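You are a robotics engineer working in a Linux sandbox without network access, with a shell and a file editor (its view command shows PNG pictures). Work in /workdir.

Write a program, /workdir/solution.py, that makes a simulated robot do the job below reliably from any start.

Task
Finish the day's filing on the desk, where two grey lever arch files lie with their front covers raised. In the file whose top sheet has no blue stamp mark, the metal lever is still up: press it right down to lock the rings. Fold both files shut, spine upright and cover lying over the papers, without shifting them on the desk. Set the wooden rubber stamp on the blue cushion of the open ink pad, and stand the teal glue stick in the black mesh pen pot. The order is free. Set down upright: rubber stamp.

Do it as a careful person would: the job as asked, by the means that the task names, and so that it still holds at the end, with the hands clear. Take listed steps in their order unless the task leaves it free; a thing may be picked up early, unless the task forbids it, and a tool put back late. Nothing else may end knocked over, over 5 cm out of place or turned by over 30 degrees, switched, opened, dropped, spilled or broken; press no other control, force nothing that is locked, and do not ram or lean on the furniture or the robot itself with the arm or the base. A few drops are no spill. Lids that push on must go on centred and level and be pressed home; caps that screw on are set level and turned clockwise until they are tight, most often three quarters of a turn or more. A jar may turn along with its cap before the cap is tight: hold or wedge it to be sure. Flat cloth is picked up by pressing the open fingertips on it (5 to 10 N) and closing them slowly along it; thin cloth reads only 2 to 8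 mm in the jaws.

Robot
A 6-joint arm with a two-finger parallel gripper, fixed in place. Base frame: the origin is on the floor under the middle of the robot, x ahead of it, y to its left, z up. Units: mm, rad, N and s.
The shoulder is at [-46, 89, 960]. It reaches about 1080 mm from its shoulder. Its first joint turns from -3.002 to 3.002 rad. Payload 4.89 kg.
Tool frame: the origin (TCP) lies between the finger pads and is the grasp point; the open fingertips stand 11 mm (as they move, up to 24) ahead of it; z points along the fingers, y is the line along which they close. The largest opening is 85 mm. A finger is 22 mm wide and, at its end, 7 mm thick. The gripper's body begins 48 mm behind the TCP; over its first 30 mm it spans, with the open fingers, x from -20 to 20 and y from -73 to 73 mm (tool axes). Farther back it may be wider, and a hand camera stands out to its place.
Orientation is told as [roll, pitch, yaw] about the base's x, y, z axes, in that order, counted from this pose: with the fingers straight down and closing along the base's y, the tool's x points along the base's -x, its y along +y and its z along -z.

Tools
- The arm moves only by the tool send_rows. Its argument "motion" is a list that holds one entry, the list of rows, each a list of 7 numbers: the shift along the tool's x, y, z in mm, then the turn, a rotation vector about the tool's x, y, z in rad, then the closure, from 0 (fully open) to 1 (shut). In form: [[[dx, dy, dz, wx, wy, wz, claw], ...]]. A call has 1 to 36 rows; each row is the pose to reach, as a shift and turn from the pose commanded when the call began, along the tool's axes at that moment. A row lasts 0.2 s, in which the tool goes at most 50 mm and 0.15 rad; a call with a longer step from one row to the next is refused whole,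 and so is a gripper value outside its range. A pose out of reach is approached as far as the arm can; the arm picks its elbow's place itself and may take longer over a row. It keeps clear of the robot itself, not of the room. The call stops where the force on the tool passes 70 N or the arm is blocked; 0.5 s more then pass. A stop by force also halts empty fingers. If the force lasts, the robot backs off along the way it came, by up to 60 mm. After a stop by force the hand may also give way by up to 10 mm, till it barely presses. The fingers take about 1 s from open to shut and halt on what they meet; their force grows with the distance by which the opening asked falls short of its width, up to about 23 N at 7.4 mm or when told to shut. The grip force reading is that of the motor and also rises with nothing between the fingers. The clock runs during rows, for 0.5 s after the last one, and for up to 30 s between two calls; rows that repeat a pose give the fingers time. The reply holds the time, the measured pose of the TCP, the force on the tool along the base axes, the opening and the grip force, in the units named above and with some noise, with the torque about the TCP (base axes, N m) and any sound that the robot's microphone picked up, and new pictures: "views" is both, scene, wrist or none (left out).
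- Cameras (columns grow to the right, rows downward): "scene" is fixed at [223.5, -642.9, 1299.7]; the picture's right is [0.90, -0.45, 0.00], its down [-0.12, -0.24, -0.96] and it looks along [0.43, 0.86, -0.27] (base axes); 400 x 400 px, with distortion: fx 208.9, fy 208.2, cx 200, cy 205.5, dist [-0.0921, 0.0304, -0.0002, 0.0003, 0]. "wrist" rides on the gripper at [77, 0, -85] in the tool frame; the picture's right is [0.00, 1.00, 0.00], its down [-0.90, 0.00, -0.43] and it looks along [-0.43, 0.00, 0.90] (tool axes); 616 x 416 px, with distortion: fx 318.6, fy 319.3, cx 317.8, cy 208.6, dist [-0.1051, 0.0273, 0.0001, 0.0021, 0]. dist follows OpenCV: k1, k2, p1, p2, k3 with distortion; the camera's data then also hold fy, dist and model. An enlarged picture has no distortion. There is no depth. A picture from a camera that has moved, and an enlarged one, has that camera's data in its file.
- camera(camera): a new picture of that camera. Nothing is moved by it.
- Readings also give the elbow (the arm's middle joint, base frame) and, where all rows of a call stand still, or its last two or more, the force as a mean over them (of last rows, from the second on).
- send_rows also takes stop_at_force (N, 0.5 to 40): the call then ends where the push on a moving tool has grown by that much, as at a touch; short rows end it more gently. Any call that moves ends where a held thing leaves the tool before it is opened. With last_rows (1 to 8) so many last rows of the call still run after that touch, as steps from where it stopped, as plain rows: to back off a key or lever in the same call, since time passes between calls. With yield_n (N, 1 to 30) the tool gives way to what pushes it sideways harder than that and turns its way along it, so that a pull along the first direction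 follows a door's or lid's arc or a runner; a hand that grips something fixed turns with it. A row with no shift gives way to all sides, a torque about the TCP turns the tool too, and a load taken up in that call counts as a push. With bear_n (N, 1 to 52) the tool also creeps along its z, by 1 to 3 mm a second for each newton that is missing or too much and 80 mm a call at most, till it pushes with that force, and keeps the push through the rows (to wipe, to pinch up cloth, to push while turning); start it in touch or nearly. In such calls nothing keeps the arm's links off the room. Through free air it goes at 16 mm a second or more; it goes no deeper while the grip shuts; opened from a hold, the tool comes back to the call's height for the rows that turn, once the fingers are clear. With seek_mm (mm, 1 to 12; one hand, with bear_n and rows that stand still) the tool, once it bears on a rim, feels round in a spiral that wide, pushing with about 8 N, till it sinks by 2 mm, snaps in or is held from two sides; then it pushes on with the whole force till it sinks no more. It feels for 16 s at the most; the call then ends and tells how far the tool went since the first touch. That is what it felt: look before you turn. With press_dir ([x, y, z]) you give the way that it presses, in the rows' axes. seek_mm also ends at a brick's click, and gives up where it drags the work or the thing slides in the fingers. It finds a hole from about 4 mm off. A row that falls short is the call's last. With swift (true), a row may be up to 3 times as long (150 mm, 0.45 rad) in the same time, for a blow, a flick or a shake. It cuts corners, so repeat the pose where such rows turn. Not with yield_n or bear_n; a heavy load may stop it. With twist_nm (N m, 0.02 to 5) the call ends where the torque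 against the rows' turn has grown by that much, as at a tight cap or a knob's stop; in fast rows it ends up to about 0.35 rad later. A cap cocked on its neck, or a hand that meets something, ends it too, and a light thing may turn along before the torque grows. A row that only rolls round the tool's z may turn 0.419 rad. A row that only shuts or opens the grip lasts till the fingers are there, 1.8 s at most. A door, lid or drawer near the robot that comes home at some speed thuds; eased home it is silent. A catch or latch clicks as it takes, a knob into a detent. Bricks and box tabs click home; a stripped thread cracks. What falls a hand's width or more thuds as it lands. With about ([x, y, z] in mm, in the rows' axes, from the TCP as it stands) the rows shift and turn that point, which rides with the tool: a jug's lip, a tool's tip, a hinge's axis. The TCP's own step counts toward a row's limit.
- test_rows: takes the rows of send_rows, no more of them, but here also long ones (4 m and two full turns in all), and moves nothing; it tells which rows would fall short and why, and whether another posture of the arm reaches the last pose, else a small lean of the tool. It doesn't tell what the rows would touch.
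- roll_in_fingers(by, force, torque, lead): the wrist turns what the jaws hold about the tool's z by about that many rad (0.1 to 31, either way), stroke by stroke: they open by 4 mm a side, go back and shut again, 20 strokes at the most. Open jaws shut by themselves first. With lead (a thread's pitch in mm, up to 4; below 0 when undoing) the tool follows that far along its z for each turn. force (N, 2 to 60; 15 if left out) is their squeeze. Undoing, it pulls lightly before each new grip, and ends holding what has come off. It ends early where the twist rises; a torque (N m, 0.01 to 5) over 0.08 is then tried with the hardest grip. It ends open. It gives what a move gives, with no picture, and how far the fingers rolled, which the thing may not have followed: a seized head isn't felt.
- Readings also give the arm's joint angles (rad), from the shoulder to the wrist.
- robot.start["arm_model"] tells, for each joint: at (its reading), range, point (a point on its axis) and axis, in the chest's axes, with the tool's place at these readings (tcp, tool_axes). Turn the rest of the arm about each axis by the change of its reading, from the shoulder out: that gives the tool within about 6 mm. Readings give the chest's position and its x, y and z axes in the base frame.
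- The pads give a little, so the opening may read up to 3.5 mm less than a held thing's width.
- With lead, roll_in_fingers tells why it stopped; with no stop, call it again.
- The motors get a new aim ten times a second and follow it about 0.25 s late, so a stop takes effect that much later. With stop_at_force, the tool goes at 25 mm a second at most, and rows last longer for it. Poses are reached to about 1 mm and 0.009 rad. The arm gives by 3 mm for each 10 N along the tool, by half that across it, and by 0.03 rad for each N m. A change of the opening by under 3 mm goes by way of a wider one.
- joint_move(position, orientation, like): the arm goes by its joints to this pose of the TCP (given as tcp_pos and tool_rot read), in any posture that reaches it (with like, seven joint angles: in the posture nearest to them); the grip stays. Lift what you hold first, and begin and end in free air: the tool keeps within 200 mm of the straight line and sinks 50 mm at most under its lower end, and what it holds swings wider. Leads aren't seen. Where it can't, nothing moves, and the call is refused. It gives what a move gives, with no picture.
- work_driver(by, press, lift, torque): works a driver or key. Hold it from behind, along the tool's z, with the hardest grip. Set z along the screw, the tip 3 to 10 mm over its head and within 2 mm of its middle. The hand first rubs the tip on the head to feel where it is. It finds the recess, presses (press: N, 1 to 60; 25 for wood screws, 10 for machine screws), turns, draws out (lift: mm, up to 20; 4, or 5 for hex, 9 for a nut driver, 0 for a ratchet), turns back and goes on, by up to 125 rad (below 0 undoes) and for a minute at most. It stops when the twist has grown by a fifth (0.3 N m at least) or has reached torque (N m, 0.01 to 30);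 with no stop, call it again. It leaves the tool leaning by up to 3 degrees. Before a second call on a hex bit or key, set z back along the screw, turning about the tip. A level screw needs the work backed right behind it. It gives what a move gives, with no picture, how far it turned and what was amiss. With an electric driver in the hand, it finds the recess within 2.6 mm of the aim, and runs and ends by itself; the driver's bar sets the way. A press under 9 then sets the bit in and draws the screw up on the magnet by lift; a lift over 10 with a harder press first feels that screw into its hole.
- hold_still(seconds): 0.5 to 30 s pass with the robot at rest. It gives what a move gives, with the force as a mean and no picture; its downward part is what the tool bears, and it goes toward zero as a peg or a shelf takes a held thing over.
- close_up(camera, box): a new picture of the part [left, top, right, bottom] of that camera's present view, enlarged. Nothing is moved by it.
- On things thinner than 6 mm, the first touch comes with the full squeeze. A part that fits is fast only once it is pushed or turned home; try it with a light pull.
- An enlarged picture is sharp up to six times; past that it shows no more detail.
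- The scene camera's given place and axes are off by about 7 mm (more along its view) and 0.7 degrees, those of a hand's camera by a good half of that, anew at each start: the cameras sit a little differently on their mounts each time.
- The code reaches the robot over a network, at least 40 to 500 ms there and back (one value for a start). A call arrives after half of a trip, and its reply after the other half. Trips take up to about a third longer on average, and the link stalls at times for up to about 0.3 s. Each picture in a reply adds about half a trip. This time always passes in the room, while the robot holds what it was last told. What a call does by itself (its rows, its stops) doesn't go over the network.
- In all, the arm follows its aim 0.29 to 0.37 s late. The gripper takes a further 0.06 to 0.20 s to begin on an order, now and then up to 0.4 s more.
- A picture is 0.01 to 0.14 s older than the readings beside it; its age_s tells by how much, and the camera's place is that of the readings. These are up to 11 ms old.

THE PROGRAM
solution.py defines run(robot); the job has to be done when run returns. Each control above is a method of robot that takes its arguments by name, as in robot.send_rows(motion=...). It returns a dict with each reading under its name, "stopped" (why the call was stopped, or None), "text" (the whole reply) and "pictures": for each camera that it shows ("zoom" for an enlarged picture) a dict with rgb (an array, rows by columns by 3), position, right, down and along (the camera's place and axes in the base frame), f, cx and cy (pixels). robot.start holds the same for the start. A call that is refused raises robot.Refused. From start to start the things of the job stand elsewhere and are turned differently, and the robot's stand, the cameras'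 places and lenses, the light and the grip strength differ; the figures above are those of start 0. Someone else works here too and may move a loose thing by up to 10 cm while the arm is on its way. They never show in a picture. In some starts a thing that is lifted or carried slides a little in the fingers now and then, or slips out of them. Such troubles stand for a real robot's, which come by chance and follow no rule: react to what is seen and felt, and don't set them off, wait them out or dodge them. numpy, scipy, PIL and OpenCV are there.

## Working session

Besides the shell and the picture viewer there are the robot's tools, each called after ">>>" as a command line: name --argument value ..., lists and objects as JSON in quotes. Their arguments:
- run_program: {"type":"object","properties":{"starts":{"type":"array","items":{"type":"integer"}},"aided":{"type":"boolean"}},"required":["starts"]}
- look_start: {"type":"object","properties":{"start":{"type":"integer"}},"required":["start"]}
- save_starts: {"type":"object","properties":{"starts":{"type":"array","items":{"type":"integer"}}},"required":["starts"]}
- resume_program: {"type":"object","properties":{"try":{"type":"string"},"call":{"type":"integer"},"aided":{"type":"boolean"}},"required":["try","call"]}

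Start 0 reads:
t: 0.0
tcp_pos: [287.9, 481.4, 1143.2]
tool_rot: [0.0, -0.002, 0.002]
force: [0.4, -0.2, 0.0]
wrist_torque: [0.01, 0.0, 0.0]
opening: 85.2
grasp_force: 0.0
joint angles: [0.874, 0.054, 0.0, 1.515, 1.571, 1.571, 0.873]
elbow: [67.9, 20.3, 1383.8]
chest position: [-0.1, 0.1, 959.9]
chest axes: [[1.0, 0.0004, 0.0], [-0.0004, 1.0, 0.0], [0.0, 0.0, 1.0]]
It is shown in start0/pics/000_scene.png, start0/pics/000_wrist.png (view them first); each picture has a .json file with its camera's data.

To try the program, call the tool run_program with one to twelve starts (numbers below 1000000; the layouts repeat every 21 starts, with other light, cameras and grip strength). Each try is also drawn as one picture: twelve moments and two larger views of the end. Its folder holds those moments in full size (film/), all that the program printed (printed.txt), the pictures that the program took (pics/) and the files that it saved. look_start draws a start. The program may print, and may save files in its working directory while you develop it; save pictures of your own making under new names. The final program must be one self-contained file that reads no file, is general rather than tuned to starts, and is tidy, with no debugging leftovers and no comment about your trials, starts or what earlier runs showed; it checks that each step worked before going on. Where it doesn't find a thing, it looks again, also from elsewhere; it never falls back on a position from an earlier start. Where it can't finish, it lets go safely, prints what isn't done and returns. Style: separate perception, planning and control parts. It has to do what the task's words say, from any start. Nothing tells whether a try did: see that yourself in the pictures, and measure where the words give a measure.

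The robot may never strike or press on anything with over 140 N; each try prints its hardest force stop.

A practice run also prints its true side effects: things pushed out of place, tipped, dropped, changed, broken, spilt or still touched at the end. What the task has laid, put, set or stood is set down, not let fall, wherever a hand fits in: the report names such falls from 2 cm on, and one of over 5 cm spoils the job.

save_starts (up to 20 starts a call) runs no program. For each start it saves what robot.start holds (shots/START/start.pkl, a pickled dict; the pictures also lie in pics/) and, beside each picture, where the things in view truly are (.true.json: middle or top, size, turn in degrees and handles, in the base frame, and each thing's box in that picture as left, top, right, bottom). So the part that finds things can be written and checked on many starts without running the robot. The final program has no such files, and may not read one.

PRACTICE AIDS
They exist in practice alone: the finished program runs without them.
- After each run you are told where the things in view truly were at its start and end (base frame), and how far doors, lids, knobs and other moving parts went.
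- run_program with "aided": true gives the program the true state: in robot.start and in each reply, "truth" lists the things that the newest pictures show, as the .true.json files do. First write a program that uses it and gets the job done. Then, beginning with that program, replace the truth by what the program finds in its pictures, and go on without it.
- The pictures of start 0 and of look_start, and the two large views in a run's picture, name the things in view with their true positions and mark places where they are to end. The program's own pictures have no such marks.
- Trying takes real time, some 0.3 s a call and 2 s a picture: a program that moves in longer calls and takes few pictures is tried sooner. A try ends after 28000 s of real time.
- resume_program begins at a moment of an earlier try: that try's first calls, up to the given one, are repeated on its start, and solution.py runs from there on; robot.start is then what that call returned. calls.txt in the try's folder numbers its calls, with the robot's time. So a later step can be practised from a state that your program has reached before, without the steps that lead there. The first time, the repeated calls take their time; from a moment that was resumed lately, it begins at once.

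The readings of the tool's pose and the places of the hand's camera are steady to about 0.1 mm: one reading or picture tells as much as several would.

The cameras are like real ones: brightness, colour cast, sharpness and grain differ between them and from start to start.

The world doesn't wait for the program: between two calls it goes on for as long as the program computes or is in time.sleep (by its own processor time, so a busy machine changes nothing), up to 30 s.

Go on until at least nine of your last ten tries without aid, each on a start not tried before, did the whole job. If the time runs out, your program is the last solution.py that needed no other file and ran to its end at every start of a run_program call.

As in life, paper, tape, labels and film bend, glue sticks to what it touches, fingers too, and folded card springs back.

```bash
cd /workdir; ls -laR . | head -50; cat start0/pics/*.json; nproc; python3 -V; pip list 2>/dev/null
```

```text
.:
total 16
drwxr-xr-x  4 agent agent 4096 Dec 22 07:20 .
drwxr-xr-x 22 root  root  4096 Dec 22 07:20 ..
drwxr-xr-x  2 agent agent 4096 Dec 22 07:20 pics
drwxr-xr-x  3 agent agent 4096 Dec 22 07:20 start0

./pics:
total 8
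drwxr-xr-x 2 agent agent 4096 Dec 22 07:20 .
drwxr-xr-x 4 agent agent 4096 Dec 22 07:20 ..

./start0:
total 12
drwxr-xr-x 3 agent agent 4096 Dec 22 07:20 .
drwxr-xr-x 4 agent agent 4096 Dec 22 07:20 ..
drwxr-xr-x 2 agent agent 4096 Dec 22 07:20 pics

./start0/pics:
total 500
drwxr-xr-x 2 agent agent   4096 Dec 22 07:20 .
drwxr-xr-x 3 agent agent   4096 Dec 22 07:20 ..
-rw-r--r-- 1 agent agent    276 Jan  1  1970 000_scene.json
-rw-r--r-- 1 agent agent 190769 Jan  1  1970 000_scene.png
-rw-r--r-- 1 agent agent    272 Jan  1  1970 000_wrist.json
-rw-r--r-- 1 agent agent 302463 Jan  1  1970 000_wrist.png
{"position": [223.5, -642.9, 1299.7], "right": [0.8953, -0.4456, 0.0], "down": [-0.1211, -0.2433, -0.9623], "along": [0.4288, 0.8615, -0.2718], "f": 208.9, "cx": 200.0, "cy": 205.5, "fy": 208.2, "dist": [-0.0921, 0.0304, -0.0002, 0.0003, 0], "model": "radial", "age_s": 0.082}{"position": [211.8, 481.6, 1228.1], "right": [-0.0008, 1.0, 0.0022], "down": [0.9016, -0.0002, 0.4326], "along": [0.4326, 0.0023, -0.9016], "f": 318.6, "cx": 317.8, "cy": 208.6, "fy": 319.3, "dist": [-0.1051, 0.0273, 0.0001, 0.0021, 0], "model": "radial", "age_s": 0.105}2
Python 3.13.15
```

View /workdir/start0/pics/000_scene.png

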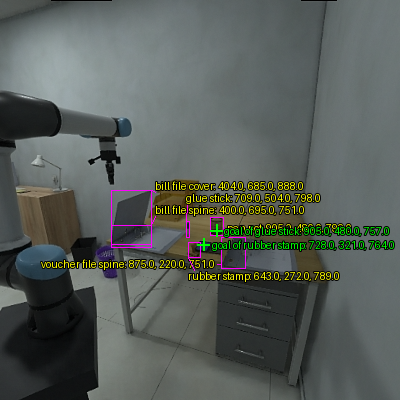

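View /workdir/start0/pics/000_wrist.png

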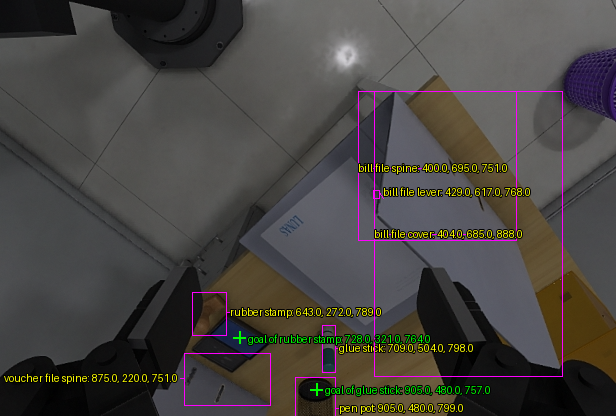

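>>> save_starts --starts '[0,1,2,3,4,5,6,7,8,9,10,11,12,13,14,15,16,17,18,19]'

```text
shots/0: start.pkl, pics/000_scene.true.json, pics/000_wrist.true.json
shots/1: start.pkl, pics/000_scene.true.json, pics/000_wrist.true.json
shots/2: start.pkl, pics/000_scene.true.json, pics/000_wrist.true.json
shots/3: start.pkl, pics/000_scene.true.json, pics/000_wrist.true.json
shots/4: start.pkl, pics/000_scene.true.json, pics/000_wrist.true.json
shots/5: start.pkl, pics/000_scene.true.json, pics/000_wrist.true.json
shots/6: start.pkl, pics/000_scene.true.json, pics/000_wrist.true.json
shots/7: start.pkl, pics/000_scene.true.json, pics/000_wrist.true.json
shots/8: start.pkl, pics/000_scene.true.json, pics/000_wrist.true.json
shots/9: start.pkl, pics/000_scene.true.json, pics/000_wrist.true.json
shots/10: start.pkl, pics/000_scene.true.json, pics/000_wrist.true.json
shots/11: start.pkl, pics/000_scene.true.json, pics/000_wrist.true.json
shots/12: start.pkl, pics/000_scene.true.json, pics/000_wrist.true.json
shots/13: start.pkl, pics/000_scene.true.json, pics/000_wrist.true.json
shots/14: start.pkl, pics/000_scene.true.json, pics/000_wrist.true.json
shots/15: start.pkl, pics/000_scene.true.json, pics/000_wrist.true.json
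shots/16: start.pkl, pics/000_scene.true.json, pics/000_wrist.true.json
shots/17: start.pkl, pics/000_scene.true.json, pics/000_wrist.true.json
shots/18: start.pkl, pics/000_scene.true.json, pics/000_wrist.true.json
shots/19: start.pkl, pics/000_scene.true.json, pics/000_wrist.true.json
```

```bash
cd /workdir; ls -R shots | head -30; cat shots/0/pics/*.true.json; python3 -c "
import pickle
d=pickle.load(open('shots/0/start.pkl','rb'))
for k,v in d.items():
    if k!='pictures': print(k,':',v)
    else:
        for c,p in v.items(): print(c,{a:(b if a!='rgb' else b.shape) for a,b in p.items()})
"; python3 -c "import cv2,scipy,numpy,PIL;print(cv2.__version__,scipy.__version__,numpy.__version__,PIL.__version__)"; python3 -c "import matplotlib"
```

```text
shots:
0
1
10
11
12
13
14
15
16
17
18
19
2
3
4
5
6
7
8
9

shots/0:
pics
start.pkl

shots/0/pics:
000_scene.json
000_scene.png
000_scene.true.json
{"time_s": 0.0, "things": [{"name": "voucher file spine", "centre": [875.0, 220.0, 751.0], "handles": [[751.0, 96.0, 751.0]], "moves": "turns", "axis": [0.71, 0.71, 0.0], "pivot": [897.0, 192.0, 751.0], "now": 0.0, "shut_open": [90.0, 0.0], "box": [221, 237, 245, 268]}, {"name": "bill file spine", "centre": [400.0, 695.0, 751.0], "handles": [[276.0, 571.0, 751.0]], "moves": "turns", "axis": [0.71, 0.71, 0.0], "pivot": [422.0, 667.0, 751.0], "now": 0.0, "shut_open": [90.0, 0.0], "box": [111, 225, 151, 247]}, {"name": "rubber stamp", "centre": [643.0, 272.0, 789.0], "size": [62.0, 32.0, 78.0], "yaw": 122.0, "tilt": 0, "foot_top_z": [750.0, 828.0], "handles": [[643.0, 272.0, 811.0]], "box": [188, 242, 200, 257]}, {"name": "ink pad", "top": [728.0, 321.0, 764.0], "size": [96.0, 58.0], "yaw": -132.0}, {"name": "glue stick", "centre": [709.0, 504.0, 798.0], "size": [25.0, 24.0, 97.0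], "yaw": 142.0, "tilt": 0, "foot_top_z": [750.0, 847.0], "box": [186, 221, 189, 237]}, {"name": "pen pot", "centre": [905.0, 480.0, 799.0], "size": [80.0, 80.0, 98.0], "yaw": 31.0, "tilt": 0, "foot_top_z": [750.0, 848.0], "box": [210, 217, 223, 235]}, {"name": "bill file cover", "centre": [404.0, 685.0, 888.0], "handles": [[435.0, 654.0, 1015.0]], "moves": "turns", "axis": [0.71, 0.71, 0.0], "pivot": [372.0, 717.0, 751.0], "now": 108.0, "shut_open": [101.0, 0.0], "box": [111, 190, 151, 244]}, {"name": "bill file lever", "centre": [429.0, 617.0, 768.0], "handles": [[400.0, 577.0, 769.0]], "moves": "turns", "axis": [-0.71, 0.71, 0.0], "pivot": [464.0, 651.0, 768.0], "now": -0.0, "shut_open": [0.0, 68.0]}]}{"time_s": 0.0, "things": [{"name": "voucher file spine", "centre": [875.0, 220.0, 751.0], "handles": [[751.0, 96.0, 751.0]], "moves": "turns", "axis": [0.71, 0.71, 0.0], "pivot": [897.0, 192.0, 751.0], "now": 0.0, "shut_open": [90.0, 0.0], "box": [184, 353, 270, 405]}, {"name": "bill file spine", "centre": [400.0, 695.0, 751.0], "handles": [[276.0, 571.0, 751.0]], "moves": "turns", "axis": [0.71, 0.71, 0.0], "pivot": [422.0, 667.0, 751.0], "now": 0.0, "shut_open": [90.0, 0.0], "box": [358, 91, 516, 240]}, {"name": "rubber stamp", "centre": [643.0, 272.0, 789.0], "size": [62.0, 32.0, 78.0], "yaw": 122.0, "tilt": 0, "foot_top_z": [750.0, 828.0], "handles": [[643.0, 272.0, 811.0]], "box": [192, 292, 226, 335]}, {"name": "ink pad", "top": [728.0, 321.0, 764.0], "size": [96.0, 58.0], "yaw": -132.0}, {"name": "glue stick", "centre": [709.0, 504.0, 798.0], "size": [25.0, 24.0, 97.0], "yaw": 142.0, "tilt": 0, "foot_top_z": [750.0, 847.0], "box": [322, 325, 335, 372]}, {"name": "pen pot", "centre": [905.0, 480.0, 799.0], "size": [80.0, 80.0, 98.0], "yaw": 31.0, "tilt": 0, "foot_top_z":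 [750.0, 848.0], "box": [295, 377, 335, 437]}, {"name": "bill file cover", "centre": [404.0, 685.0, 888.0], "handles": [[435.0, 654.0, 1015.0]], "moves": "turns", "axis": [0.71, 0.71, 0.0], "pivot": [372.0, 717.0, 751.0], "now": 108.0, "shut_open": [101.0, 0.0], "box": [374, 91, 562, 376]}, {"name": "bill file lever", "centre": [429.0, 617.0, 768.0], "handles": [[400.0, 577.0, 769.0]], "moves": "turns", "axis": [-0.71, 0.71, 0.0], "pivot": [464.0, 651.0, 768.0], "now": -0.0, "shut_open": [0.0, 68.0], "box": [373, 190, 379, 198]}]}stopped : None
text : t: 0.0
tcp_pos: [287.9, 481.4, 1143.2]
tool_rot: [0.0, -0.002, 0.002]
force: [0.4, -0.2, 0.0]
wrist_torque: [0.01, 0.0, 0.0]
opening: 85.2
grasp_force: 0.0
joint angles: [0.874, 0.054, 0.0, 1.515, 1.571, 1.571, 0.873]
elbow: [67.9, 20.3, 1383.8]
chest position: [-0.1, 0.1, 959.9]
chest axes: [[1.0, 0.0004, 0.0], [-0.0004, 1.0, 0.0], [0.0, 0.0, 1.0]]
t : 0.0
tcp_pos : [287.9, 481.4, 1143.2]
tool_rot : [0.0, -0.002, 0.002]
force : [0.4, -0.2, 0.0]
wrist_torque : [0.01, 0.0, 0.0]
opening : 85.2
grasp_force : 0.0
joint angles : [0.874, 0.054, 0.0, 1.515, 1.571, 1.571, 0.873]
elbow : [67.9, 20.3, 1383.8]
chest position : [-0.1, 0.1, 959.9]
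chest axes : [[1.0, 0.0004, 0.0], [-0.0004, 1.0, 0.0], [0.0, 0.0, 1.0]]
scene {'position': array([ 223.5, -642.9, 1299.7]), 'right': array([ 0.8953, -0.4456,  0.    ]), 'down': array([-0.1211, -0.2433, -0.9623]), 'along': array([ 0.4288,  0.8615, -0.2718]), 'f': 208.9, 'cx': 200.0, 'cy': 205.5, 'fy': 208.2, 'dist': array([-0.0921,  0.0304, -0.0002,  0.0003,  0.    ]), 'model': 'radial', 'age_s': 0.082, 'rgb': (400, 400, 3)}
wrist {'position': array([ 211.8,  481.6, 1228.1]), 'right': array([-8.0e-04,  1.0e+00,  2.2e-03]), 'down': array([ 9.016e-01, -2.000e-04,  4.326e-01]), 'along': array([ 0.4326,  0.0023, -0.9016]), 'f': 318.6, 'cx': 317.8, 'cy': 208.6, 'fy': 319.3, 'dist': array([-1.051e-01,  2.730e-02,  1.000e-04,  2.100e-03,  0.000e+00]), 'model': 'radial', 'age_s': 0.105, 'rgb': (416, 616, 3)}
arm_model : {'at': [0.87424, 0.05411, 0.0, 1.51477, 1.57027, 1.57132, 0.87284], 'range': [[-2.96706, 2.96706], [-1.65806, 1.95477], [0.0, 0.0], [0.03491, 2.86234], [-1.15192, 4.76475], [-2.96706, 2.96706], [-3.05433, 3.05433]], 'point': [[60.0, 0.0, 0.0], [-45.8, 88.5, 0.0], [-45.8, 88.5, 0.0], [69.4, 22.1, 424.4], [320.9, 322.8, 425.2], [223.5, 404.3, 425.2], [287.8, 481.0, 325.3]], 'axis': [[0.0, 0.0, 1.0], [-0.767, 0.6416, 0.0], [0.0, 0.0, 0.0], [-0.767, 0.6416, 0.0], [0.767, -0.6416, 0.0], [-0.6416, -0.767, -0.0014], [0.0014, 0.0008, -1.0]], 'slides': [False, False, False, False, False, False, False], 'tcp': [288.0, 481.2, 183.3], 'tool_axes': [[-1.0, -0.0013, -0.0014], [-0.0013, 1.0, 0.0007], [0.0014, 0.0008, -1.0]]}
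4.12.0 1.16.1 2.3.5 12.3.0Traceback (most recent call last):
  File "<string>", line 1, in <module>
    import matplotlib
ModuleNotFoundError: No module named 'matplotlib'
```

```bash
cd /workdir; cat > show.py <<'E'
import json,pickle,sys
for s in range(20):
    d=pickle.load(open(f'shots/{s}/start.pkl','rb'))
    print('==',s,d['tcp_pos'],d['tool_rot'],d['chest position'],d['pictures']['scene']['position'],d['pictures']['scene']['along'], d['arm_model']['point'][1], d['joint angles'])
    th={}
    for c in ('scene','wrist'):
        for t in json.load(open(f'shots/{s}/pics/000_{c}.true.json'))['things']: th[t['name']]=t
    for n in sorted(th):
        t=th[n]; print('  ',{k:v for k,v in t.items() if k not in('box','moves')}.values())
E
python3 show.py | sed 's/dict_values//' | head -150
```

```text
== 0 [287.9, 481.4, 1143.2] [0.0, -0.002, 0.002] [-0.1, 0.1, 959.9] [ 223.5 -642.9 1299.7] [ 0.4288  0.8615 -0.2718] [-45.8, 88.5, 0.0] [0.874, 0.054, 0.0, 1.515, 1.571, 1.571, 0.873]
   (['bill file cover', [404.0, 685.0, 888.0], [[435.0, 654.0, 1015.0]], [0.71, 0.71, 0.0], [372.0, 717.0, 751.0], 108.0, [101.0, 0.0]])
   (['bill file lever', [429.0, 617.0, 768.0], [[400.0, 577.0, 769.0]], [-0.71, 0.71, 0.0], [464.0, 651.0, 768.0], -0.0, [0.0, 68.0]])
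   (['bill file spine', [400.0, 695.0, 751.0], [[276.0, 571.0, 751.0]], [0.71, 0.71, 0.0], [422.0, 667.0, 751.0], 0.0, [90.0, 0.0]])
   (['glue stick', [709.0, 504.0, 798.0], [25.0, 24.0, 97.0], 142.0, 0, [750.0, 847.0]])
   (['ink pad', [728.0, 321.0, 764.0], [96.0, 58.0], -132.0])
   (['pen pot', [905.0, 480.0, 799.0], [80.0, 80.0, 98.0], 31.0, 0, [750.0, 848.0]])
   (['rubber stamp', [643.0, 272.0, 789.0], [62.0, 32.0, 78.0], 122.0, 0, [750.0, 828.0], [[643.0, 272.0, 811.0]]])
   (['voucher file spine', [875.0, 220.0, 751.0], [[751.0, 96.0, 751.0]], [0.71, 0.71, 0.0], [897.0, 192.0, 751.0], 0.0, [90.0, 0.0]])
== 1 [558.5, 51.5, 1147.7] [0.0, -0.002, 0.0] [0.0, 0.0, 959.9] [ 225.2 -497.7 1296.2] [ 0.6383  0.2895 -0.7133] [83.0, 136.1, 0.0] [-0.168, -0.023, 0.0, 1.581, 1.56, 1.571, -0.168]
   (['bill file spine', [1011.0, -83.0, 751.0], [[888.0, 40.0, 751.0]], [0.71, -0.71, 0.0], [984.0, -105.0, 751.0], 0.0, [90.0, 0.0]])
   (['glue stick', [653.0, -317.0, 798.0], [25.0, 24.0, 97.0], 161.0, 0, [750.0, 847.0]])
   (['ink pad', [793.0, -453.0, 764.0], [96.0, 58.0], 110.0])
   (['pen pot', [904.0, -621.0, 799.0], [80.0, 80.0, 98.0], -87.0, 0, [750.0, 848.0]])
   (['rubber stamp', [543.0, -433.0, 789.0], [62.0, 32.0, 78.0], 78.0, 0, [750.0, 828.0], [[543.0, -433.0, 811.0]]])
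   (['voucher file lever', [446.0, -643.0, 814.0], [[429.0, -637.0, 859.0]], [0.71, 0.71, 0.0], [459.0, -657.0, 768.0], 68.0, [0.0, 68.0]])
   (['voucher file spine', [502.0, -592.0, 751.0], [[378.0, -469.0, 751.0]], [0.71, -0.71, 0.0], [474.0, -614.0, 751.0], 0.0, [90.0, 0.0]])
== 2 [356.4, 429.9, 1165.7] [0.0, 0.0, 0.0] [0.1, 0.1, 959.9] [  57.1  496.8 1299.3] [ 0.8618 -0.3915 -0.3225] [-29.7, 104.8, 0.0] [0.709, 0.031, 0.0, 1.482, 1.513, 1.571, 0.709]
   (['bill file spine', [774.0, 559.0, 751.0], [[599.0, 559.0, 751.0]], [1.0, 0.0, 0.0], [770.0, 524.0, 751.0], 0.0, [90.0, 0.0]])
   (['glue stick', [656.0, -36.0, 798.0], [25.0, 24.0, 97.0], -165.0, 0, [750.0, 847.0]])
   (['ink pad', [845.0, 10.0, 764.0], [96.0, 58.0], -64.0])
   (['pen pot', [1046.0, 250.0, 799.0], [80.0, 80.0, 98.0], 174.0, 0, [750.0, 848.0]])
   (['rubber stamp', [692.0, 17.0, 789.0], [62.0, 32.0, 78.0], 178.0, 0, [750.0, 828.0], [[692.0, 17.0, 811.0]]])
   (['voucher file spine', [774.0, -114.0, 751.0], [[599.0, -114.0, 751.0]], [1.0, 0.0, 0.0], [770.0, -149.0, 751.0], 0.0, [90.0, 0.0]])
== 3 [347.7, 375.8, 1080.0] [0.0, 0.0, 0.0] [0.0, 0.0, 960.1] [  52.5 -492.3 1461. ] [ 0.3054  0.9446 -0.1204] [-21.3, 111.5, 0.0] [0.63, -0.079, 0.0, 1.806, 1.73, 1.571, 0.63]
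   (['bill file spine', [140.0, 954.0, 751.0], [[17.0, 830.0, 751.0]], [0.71, 0.71, 0.0], [163.0, 926.0, 751.0], 0.0, [90.0, 0.0]])
   (['glue stick', [407.0, 564.0, 798.0], [25.0, 24.0, 97.0], 94.0, 0, [750.0, 847.0]])
   (['ink pad', [609.0, 644.0, 764.0], [96.0, 58.0], -31.0])
   (['pen pot', [584.0, 837.0, 799.0], [80.0, 80.0, 98.0], -71.0, 0, [750.0, 848.0]])
   (['rubber stamp', [440.0, 515.0, 789.0], [62.0, 32.0, 78.0], -152.0, 0, [750.0, 828.0], [[440.0, 515.0, 811.0]]])
   (['voucher file cover', [632.0, 457.0, 887.0], [[662.0, 427.0, 1016.0]], [0.71, 0.71, 0.0], [600.0, 489.0, 751.0], 108.0, [101.0, 0.0]])
   (['voucher file spine', [628.0, 467.0, 751.0], [[504.0, 343.0, 751.0]], [0.71, 0.71, 0.0], [650.0, 439.0, 751.0], 0.0, [90.0, 0.0]])
== 4 [559.7, -27.6, 1073.3] [0.0, 0.0, 0.0] [0.0, -0.0, 960.2] [  56.5  497.1 1298.1] [ 0.8052 -0.3595 -0.4715] [104.2, 130.7, 0.0] [-0.326, -0.009, 0.0, 1.758, 1.749, 1.571, -0.326]
   (['bill file spine', [774.0, 601.0, 751.0], [[599.0, 601.0, 751.0]], [1.0, 0.0, 0.0], [770.0, 566.0, 751.0], 0.0, [90.0, 0.0]])
   (['glue stick', [666.0, 210.0, 798.0], [25.0, 24.0, 97.0], -172.0, 0, [750.0, 847.0]])
   (['ink pad', [807.0, 33.0, 758.0], [110.0, 144.0, 16.0], 99.0, 0, [750.0, 766.0]])
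   (['pen pot', [1039.0, 85.0, 799.0], [80.0, 80.0, 98.0], -61.0, 0, [750.0, 848.0]])
   (['rubber stamp', [687.0, 16.0, 789.0], [62.0, 32.0, 78.0], 89.0, 0, [750.0, 828.0], [[687.0, 16.0, 811.0]]])
   (['voucher file cover', [770.0, -123.0, 887.0], [[770.0, -166.0, 1016.0]], [1.0, 0.0, 0.0], [770.0, -79.0, 751.0], 108.0, [101.0, 0.0]])
   (['voucher file spine', [774.0, -114.0, 751.0], [[599.0, -114.0, 751.0]], [1.0, 0.0, 0.0], [770.0, -149.0, 751.0], 0.0, [90.0, 0.0]])
== 5 [194.7, -396.2, 1141.8] [-0.002, 0.0, 0.0] [0.1, 0.0, 959.9] [  55.7 -647.7 1456.6] [ 0.6896  0.2875 -0.6646] [198.0, 0.3, 0.0] [-1.569, -0.227, 0.0, 1.773, 1.546, 1.571, -1.569]
   (['bill file spine', [924.0, -170.0, 751.0], [[801.0, -46.0, 751.0]], [0.71, -0.71, 0.0], [897.0, -192.0, 751.0], 0.0, [90.0, 0.0]])
   (['glue stick', [588.0, -373.0, 798.0], [25.0, 24.0, 97.0], -78.0, 0, [750.0, 847.0]])
   (['ink pad', [713.0, -723.0, 764.0], [96.0, 58.0], -54.0])
   (['pen pot', [569.0, -558.0, 799.0], [80.0, 80.0, 98.0], 115.0, 0, [750.0, 848.0]])
   (['rubber stamp', [518.0, -413.0, 789.0], [62.0, 32.0, 78.0], -21.0, 0, [750.0, 828.0], [[518.0, -413.0, 811.0]]])
   (['voucher file cover', [422.0, -667.0, 887.0], [[392.0, -697.0, 1016.0]], [0.71, -0.71, 0.0], [454.0, -635.0, 751.0], 108.0, [101.0, 0.0]])
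   (['voucher file lever', [376.0, -714.0, 814.0], [[358.0, -707.0, 859.0]], [0.71, 0.71, 0.0], [388.0, -728.0, 768.0], 68.0, [0.0, 68.0]])
   (['voucher file spine', [431.0, -663.0, 751.0], [[308.0, -539.0, 751.0]], [0.71, -0.71, 0.0], [404.0, -685.0, 751.0], 0.0, [90.0, 0.0]])
== 6 [375.5, -505.9, 1078.1] [0.0, 0.0, 0.0] [-0.2, -0.0, 960.1] [  55.2 -647.8 1296. ] [ 0.6341  0.2698 -0.7246] [190.5, 44.8, 0.0] [-1.239, 0.22, 0.0, 1.491, 1.71, 1.571, -1.241]
   (['bill file spine', [918.0, -176.0, 751.0], [[794.0, -53.0, 751.0]], [0.71, -0.71, 0.0], [890.0, -199.0, 751.0], 0.0, [90.0, 0.0]])
   (['cash voucher', [308.0, -788.0, 754.0], [[330.0, -975.0, 753.0], [481.0, -829.0, 753.0], [273.0, -616.0, 753.0], [123.0, -763.0, 753.0]], 755.0, [[273.0, -616.0, 753.0], [123.0, -763.0, 753.0], [330.0, -975.0, 753.0], [481.0, -829.0, 753.0]], 1.0])
   (['glue stick', [507.0, -511.0, 798.0], [25.0, 24.0, 97.0], 172.0, 0, [750.0, 847.0]])
   (['ink pad', [620.0, -559.0, 758.0], [110.0, 144.0, 16.0], -131.0, 0, [750.0, 766.0]])
   (['pen pot', [740.0, -635.0, 799.0], [80.0, 80.0, 98.0], -141.0, 0, [750.0, 848.0]])
   (['rubber stamp', [418.0, -524.0, 789.0], [62.0, 32.0, 78.0], 115.0, 0, [750.0, 828.0], [[418.0, -524.0, 811.0]]])
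   (['voucher file', [304.0, -785.0, 776.0], [281.0, 350.0, 53.0], -135.0, 0, [750.0, 803.0]])
   (['voucher file arches', [396.0, -693.0, 789.0], [-0.71, 0.71, 0.0], [395.0, -694.0, 756.0], 24.0, [0.0, 25.0]])
   (['voucher file cover', [422.0, -667.0, 887.0], [[392.0, -697.0, 1016.0]], [0.71, -0.71, 0.0], [454.0, -635.0, 751.0], 108.0, [101.0, 0.0]])
   (['voucher file lever', [376.0, -714.0, 814.0], [[358.0, -707.0, 859.0]], [0.71, 0.71, 0.0], [388.0, -728.0, 768.0], 68.0, [0.0, 68.0]])
   (['voucher file spine', [431.0, -663.0, 751.0], [[308.0, -539.0, 751.0]], [0.71, -0.71, 0.0], [404.0, -685.0, 751.0], 0.0, [90.0, 0.0]])
== 7 [381.1, -237.8, 1124.3] [0.0, 0.0, 0.0] [-0.2, 0.0, 960.1] [ 223.5 -498.5 1454.7] [ 0.4275  0.1867 -0.8845] [174.6, 76.9, 0.0] [-0.979, -0.276, 0.0, 1.854, 1.578, 1.571, -0.981]
   (['bill file spine', [1030.0, -64.0, 751.0], [[907.0, 60.0, 751.0]], [0.71, -0.71, 0.0], [1003.0, -86.0, 751.0], 0.0, [90.0, 0.0]])
   (['glue stick', [728.0, -276.0, 798.0], [25.0, 24.0, 97.0], -71.0, 0, [750.0, 847.0]])
   (['ink pad', [673.0, -442.0, 764.0], [96.0, 58.0], -133.0])
   (['pen pot', [878.0, -516.0, 799.0], [80.0, 80.0, 98.0], -4.0, 0, [750.0, 848.0]])
   (['rubber stamp', [588.0, -415.0, 789.0], [62.0, 32.0, 78.0], 59.0, 0, [750.0, 828.0], [[588.0, -415.0, 811.0]]])
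   (['voucher file cover', [528.0, -561.0, 887.0], [[498.0, -591.0, 1016.0]], [0.71, -0.71, 0.0], [560.0, -529.0, 751.0], 108.0, [101.0, 0.0]])
   (['voucher file spine', [538.0, -557.0, 751.0], [[414.0, -433.0, 751.0]], [0.71, -0.71, 0.0], [510.0, -579.0, 751.0], 0.0, [90.0, 0.0]])
== 8 [351.0, 360.7, 1144.8] [0.0, 0.0, 0.0] [-0.0, 0.0, 960.0] [  53.9 -494.2 1457.8] [ 0.482   0.7082 -0.5158] [-17.8, 114.0, 0.0] [0.599, -0.113, 0.0, 1.672, 1.559, 1.571, 0.599]
   (['bill file spine', [195.0, 899.0, 751.0], [[71.0, 776.0, 751.0]], [0.71, 0.71, 0.0], [217.0, 872.0, 751.0], 0.0, [90.0, 0.0]])
   (['glue stick', [470.0, 674.0, 798.0], [25.0, 24.0, 97.0], -117.0, 0, [750.0, 847.0]])
   (['ink pad', [573.0, 641.0, 764.0], [96.0, 58.0], -165.0])
   (['pen pot', [665.0, 761.0, 799.0], [80.0, 80.0, 98.0], 82.0, 0, [750.0, 848.0]])
   (['rubber stamp', [500.0, 449.0, 789.0], [62.0, 32.0, 78.0], 18.0, 0, [750.0, 828.0], [[500.0, 449.0, 811.0]]])
   (['voucher file cover', [632.0, 457.0, 887.0], [[662.0, 427.0, 1016.0]], [0.71, 0.71, 0.0], [600.0, 489.0, 751.0], 108.0, [101.0, 0.0]])
   (['voucher file spine', [628.0, 467.0, 751.0], [[504.0, 343.0, 751.0]], [0.71, 0.71, 0.0], [650.0, 439.0, 751.0], 0.0, [90.0, 0.0]])
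== 9 [286.2, -414.7, 1147.5] [0.0, 0.0, 0.0] [0.0, 0.1, 960.1] [ 399.7 -646.4 1454.7] [-0.0404  0.4385 -0.8978] [194.9, 29.0, 0.0] [-1.36, -0.093, 0.0, 1.648, 1.555, 1.571, -1.36]
   (['bill file spine', [898.0, -125.0, 751.0], [[774.0, -2.0, 751.0]], [0.71, -0.71, 0.0], [871.0, -148.0, 751.0], 0.0, [90.0, 0.0]])
   (['glue stick', [451.0, -383.0, 798.0], [25.0, 24.0, 97.0], 78.0, 0, [750.0, 847.0]])
   (['ink pad', [756.0, -626.0, 764.0], [96.0, 58.0], 174.0])
   (['pen pot', [646.0, -416.0, 799.0], [80.0, 80.0, 98.0], 112.0, 0, [750.0, 848.0]])
   (['rubber stamp', [575.0, -330.0, 789.0], [62.0, 32.0, 78.0], -79.0, 0, [750.0, 828.0], [[575.0, -330.0, 811.0]]])
   (['voucher file arches', [431.0, -587.0, 789.0], [-0.71, 0.71, 0.0], [430.0, -588.0, 756.0], 24.0, [0.0, 25.0]])
   (['voucher file cover', [458.0, -561.0, 887.0], [[428.0, -591.0, 1016.0]], [0.71, -0.71, 0.0], [489.0, -529.0, 751.0], 108.0, [101.0, 0.0]])
   (['voucher file lever', [411.0, -608.0, 814.0], [[393.0, -601.0, 859.0]], [0.71, 0.71, 0.0], [424.0, -621.0, 768.0], 68.0, [0.0, 68.0]])
   (['voucher file spine', [467.0, -557.0, 751.0], [[343.0, -433.0, 751.0]], [0.71, -0.71, 0.0], [439.0, -579.0, 751.0], 0.0, [90.0, 0.0]])
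== 10 [459.2, 201.6, 1124.4] [0.0, 0.0, 0.0] [0.2, 0.1, 959.9] [  53.9 -493.1 1460.1] [ 0.4745  0.8501 -0.2283] [37.6, 136.2, 0.0] [0.164, -0.155, 0.0, 1.759, 1.606, 1.571, 0.162]
   (['bill file spine', [201.0, 894.0, 751.0], [[77.0, 770.0, 751.0]], [0.71, 0.71, 0.0], [223.0, 866.0, 751.0], 0.0, [90.0, 0.0]])
   (['glue stick', [490.0, 506.0, 798.0], [25.0, 24.0, 97.0], -106.0, 0, [750.0, 847.0]])
   (['ink pad', [580.0, 557.0, 764.0], [96.0, 58.0], -45.0])
   (['pen pot', [489.0, 646.0, 799.0], [80.0, 80.0, 98.0], -48.0, 0, [750.0, 848.0]])
   (['rubber stamp', [412.0, 496.0, 789.0], [62.0, 32.0, 78.0], 149.0, 0, [750.0, 828.0], [[412.0, 496.0, 811.0]]])
   (['voucher file cover', [632.0, 457.0, 887.0], [[662.0, 427.0, 1016.0]], [0.71, 0.71, 0.0], [600.0, 489.0, 751.0], 108.0, [101.0, 0.0]])
   (['voucher file spine', [628.0, 467.0, 751.0], [[504.0, 343.0, 751.0]], [0.71, 0.71, 0.0], [650.0, 439.0, 751.0], 0.0, [90.0, 0.0]])
== 11 [619.8, -123.0, 1073.2] [0.0, 0.0, 0.0] [0.1, 0.0, 960.0] [ 225.5 -648.  1456.3] [ 0.6723  0.2512 -0.6963] [120.4, 124.1, 0.0] [-0.452, 0.166, 0.0, 1.567, 1.735, 1.571, -0.454]
   (['bill file', [852.0, -308.0, 776.0], [281.0, 350.0, 53.0], -135.0, 0, [750.0, 803.0]])
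   (['bill file arches', [934.0, -225.0, 787.0], [-0.71, 0.71, 0.0], [943.0, -217.0, 756.0], -0.0, [0.0, 25.0]])
   (['bill file cover', [969.0, -190.0, 888.0], [[939.0, -221.0, 1015.0]], [0.71, -0.71, 0.0], [1002.0, -158.0, 751.0], 108.0, [101.0, 0.0]])
   (['bill file lever', [902.0, -215.0, 768.0], [[862.0, -186.0, 769.0]], [0.71, 0.71, 0.0], [936.0, -250.0, 768.0], -0.0, [0.0, 68.0]])
   (['bill file spine', [979.0, -186.0, 751.0], [[856.0, -62.0, 751.0]], [0.71, -0.71, 0.0], [952.0, -208.0, 751.0], 0.0, [90.0, 0.0]])
   (['filed bill', [851.0, -301.0, 753.0], [[1017.0, -342.0, 753.0], [821.0, -132.0, 753.0], [670.0, -273.0, 753.0], [867.0, -483.0, 753.0]], 754.0, [[821.0, -132.0, 753.0], [670.0, -273.0, 753.0], [867.0, -483.0, 753.0], [1017.0, -342.0, 753.0]], 1.0])
   (['glue stick', [707.0, -509.0, 798.0], [25.0, 24.0, 97.0], -123.0, 0, [750.0, 847.0]])
   (['ink pad', [590.0, -613.0, 764.0], [96.0, 58.0], -32.0])
   (['pen pot', [778.0, -693.0, 799.0], [80.0, 80.0, 98.0], 78.0, 0, [750.0, 848.0]])
   (['rubber stamp', [547.0, -449.0, 789.0], [62.0, 32.0, 78.0], 13.0, 0, [750.0, 828.0], [[547.0, -449.0, 811.0]]])
   (['stamped bill', [843.0, -307.0, 753.0], [[1016.0, -343.0, 753.0], [821.0, -131.0, 753.0], [670.0, -270.0, 753.0], [867.0, -473.0, 753.0]], 754.0, [[821.0, -131.0, 753.0], [670.0, -270.0, 753.0], [867.0, -473.0, 753.0], [1016.0, -343.0, 753.0]], 1.0])
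   (['voucher file spine', [502.0, -663.0, 751.0], [[379.0, -539.0, 751.0]], [0.71, -0.71, 0.0], [475.0, -685.0, 751.0], 0.0, [90.0, 0.0]])
== 12 [573.3, 11.7, 1162.7] [0.0, 0.0, 0.0] [-0.1, 0.2, 960.0] [ 401.3  495.3 1455.4] [ 0.1631 -0.579  -0.7988] [92.9, 134.0, 0.0] [-0.241, 0.01, 0.0, 1.51, 1.52, 1.571, -0.241]
   (['bill file spine', [674.0, 513.0, 751.0], [[499.0, 513.0, 751.0]], [1.0, 0.0, 0.0], [670.0, 478.0, 751.0], 0.0, [90.0, 0.0]])
   (['glue stick', [605.0, -105.0, 798.0], [25.0, 24.0, 97.0], 153.0, 0, [750.0, 847.0]])
   (['ink pad', [1006.0, 67.0, 764.0], [96.0, 58.0], 147.0])
   (['pen pot', [561.0, 87.0, 799.0], [80.0, 80.0, 98.0], -82.0, 0, [750.0, 848.0]])
   (['rubber stamp', [619.0, -37.0, 789.0], [62.0, 32.0, 78.0], -34.0, 0, [750.0, 828.0], [[619.0, -37.0, 811.0]]])
   (['voucher file cover', [670.0, -173.0, 887.0], [[670.0, -216.0, 1016.0]], [1.0, 0.0, 0.0], [670.0, -129.0, 751.0], 108.0, [101.0, 0.0]])
   (['voucher file spine', [674.0, -164.0, 751.0], [[499.0, -164.0, 751.0]], [1.0, 0.0, 0.0], [670.0, -199.0, 751.0], 0.0, [90.0, 0.0]])
== 13 [619.8, 147.9, 1060.4] [0.0, 0.0, 0.0] [0.1, -0.1, 959.8] [  53.3  648.2 1454.8] [ 0.4092 -0.2177 -0.8861] [56.6, 138.0, 0.0] [0.024, 0.185, 0.0, 1.58, 1.765, 1.571, 0.024]
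   (['bill file spine', [135.0, 959.0, 751.0], [[12.0, 835.0, 751.0]], [0.71, 0.71, 0.0], [158.0, 931.0, 751.0], 0.0, [90.0, 0.0]])
   (['cash voucher', [682.0, 414.0, 754.0], [[869.0, 436.0, 753.0], [723.0, 587.0, 753.0], [510.0, 380.0, 753.0], [657.0, 229.0, 753.0]], 755.0, [[510.0, 380.0, 753.0], [657.0, 229.0, 753.0], [869.0, 436.0, 753.0], [723.0, 587.0, 753.0]], 1.0])
   (['glue stick', [378.0, 706.0, 798.0], [25.0, 24.0, 97.0], 157.0, 0, [750.0, 847.0]])
   (['ink pad', [513.0, 624.0, 764.0], [96.0, 58.0], -45.0])
   (['pen pot', [455.0, 733.0, 799.0], [80.0, 80.0, 98.0], -45.0, 0, [750.0, 848.0]])
   (['rubber stamp', [422.0, 583.0, 789.0], [62.0, 32.0, 78.0], 38.0, 0, [750.0, 828.0], [[422.0, 583.0, 811.0]]])
   (['voucher file', [680.0, 409.0, 776.0], [281.0, 350.0, 53.0], -45.0, 0, [750.0, 803.0]])
   (['voucher file arches', [588.0, 501.0, 789.0], [-0.71, -0.71, 0.0], [589.0, 500.0, 756.0], 24.0, [0.0, 25.0]])
   (['voucher file cover', [561.0, 528.0, 887.0], [[591.0, 498.0, 1016.0]], [0.71, 0.71, 0.0], [530.0, 559.0, 751.0], 108.0, [101.0, 0.0]])
   (['voucher file lever', [609.0, 481.0, 814.0], [[602.0, 464.0, 859.0]], [-0.71, 0.71, 0.0], [622.0, 494.0, 768.0], 68.0, [0.0, 68.0]])
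   (['voucher file spine', [557.0, 537.0, 751.0], [[434.0, 414.0, 751.0]], [0.71, 0.71, 0.0], [580.0, 509.0, 751.0], 0.0, [90.0, 0.0]])
== 14 [361.6, 256.3, 1121.0] [0.0, 0.0, 0.0] [0.2, 0.0, 960.1] [ 223.6  645.6 1456.1] [ 0.4353 -0.5367 -0.7229] [11.6, 129.2, 0.0] [0.358, -0.284, 0.0, 1.868, 1.583, 1.571, 0.358]
   (['bill file spine', [774.0, 653.0, 751.0], [[599.0, 653.0, 751.0]], [1.0, 0.0, 0.0], [770.0, 618.0, 751.0], 0.0, [90.0, 0.0]])
   (['glue stick', [692.0, 235.0, 798.0], [25.0, 24.0, 97.0], 124.0, 0, [750.0, 847.0]])
   (['ink pad', [916.0, 51.0, 764.0], [96.0, 58.0], -76.0])
   (['pen pot', [987.0, 221.0, 799.0], [80.0, 80.0, 98.0], 171.0, 0, [750.0, 848.0]])
   (['rubber stamp', [687.0, 57.0, 789.0], [62.0, 32.0, 78.0], 143.0, 0, [750.0, 828.0], [[687.0, 57.0, 811.0]]])
   (['voucher file spine', [774.0, -64.0, 751.0], [[599.0, -64.0, 751.0]], [1.0, 0.0, 0.0], [770.0, -99.0, 751.0], 0.0, [90.0, 0.0]])
== 15 [414.6, -377.2, 1152.9] [0.0, 0.0, 0.0] [-0.2, -0.0, 960.0] [ 225.5 -648.  1296.3] [ 0.6744  0.2475 -0.6956] [181.6, 65.2, 0.0] [-1.079, 0.019, 0.0, 1.527, 1.545, 1.571, -1.079]
   (['bill file spine', [856.0, -238.0, 751.0], [[733.0, -114.0, 751.0]], [0.71, -0.71, 0.0], [829.0, -260.0, 751.0], 0.0, [90.0, 0.0]])
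   (['glue stick', [552.0, -439.0, 798.0], [25.0, 24.0, 97.0], -111.0, 0, [750.0, 847.0]])
   (['ink pad', [713.0, -725.0, 764.0], [96.0, 58.0], 16.0])
   (['pen pot', [579.0, -590.0, 799.0], [80.0, 80.0, 98.0], -62.0, 0, [750.0, 848.0]])
   (['rubber stamp', [468.0, -516.0, 789.0], [62.0, 32.0, 78.0], 77.0, 0, [750.0, 828.0], [[468.0, -516.0, 811.0]]])
   (['voucher file cover', [422.0, -667.0, 887.0], [[392.0, -697.0, 1016.0]], [0.71, -0.71, 0.0], [454.0, -635.0, 751.0], 108.0, [101.0, 0.0]])
   (['voucher file lever', [376.0, -714.0, 814.0], [[358.0, -707.0, 859.0]], [0.71, 0.71, 0.0], [388.0, -728.0, 768.0], 68.0, [0.0, 68.0]])
   (['voucher file spine', [431.0, -663.0, 751.0], [[308.0, -539.0, 751.0]], [0.71, -0.71, 0.0], [404.0, -685.0, 751.0], 0.0, [90.0, 0.0]])
== 16 [559.8, -184.0, 1095.2] [0.0, 0.0, 0.0] [-0.0, -0.1, 960.0] [ 403.1  644.8 1296.5] [ 0.3853 -0.6349 -0.6697] [138.7, 113.4, 0.0] [-0.606, 0.061, 0.0, 1.628, 1.691, 1.571, -0.606]
   (['bill file spine', [674.0, 512.0, 751.0], [[499.0, 512.0, 751.0]], [1.0, 0.0, 0.0], [670.0, 477.0, 751.0], 0.0, [90.0, 0.0]])
   (['cash voucher', [675.0, -340.0, 754.0], [[823.0, -457.0, 753.0], [826.0, -247.0, 753.0], [529.0, -243.0, 753.0], [526.0, -453.0, 753.0]], 755.0, [[529.0, -243.0, 753.0], [526.0, -453.0, 753.0], [823.0, -457.0, 753.0], [826.0, -247.0, 753.0]], 1.0])
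   (['glue stick', [551.0, -67.0, 798.0], [25.0, 24.0, 97.0], -53.0, 0, [750.0, 847.0]])
   (['ink pad', [724.0, 16.0, 758.0], [110.0, 144.0, 16.0], 3.0, 0, [750.0, 766.0]])
   (['pen pot', [903.0, -31.0, 799.0], [80.0, 80.0, 98.0], -109.0, 0, [750.0, 848.0]])
```

```bash
cd /workdir; python3 -c "
import cv2,numpy as np
ims=[cv2.imread(f'shots/{s}/pics/000_scene.png') for s in range(20)]
cv2.imwrite('m_scene.png',np.vstack([np.hstack(ims[i*5:i*5+5]) for i in range(4)]))
ims=[cv2.imread(f'shots/{s}/pics/000_wrist.png') for s in range(20)]
cv2.imwrite('m_w1.png',np.vstack([np.hstack(ims[i*3:i*3+3]) for i in range(3)]))
cv2.imwrite('m_w2.png',np.vstack([np.hstack(ims[9+i*3:9+i*3+3]) for i in range(3)]))
"
```

```text
(no output)
```

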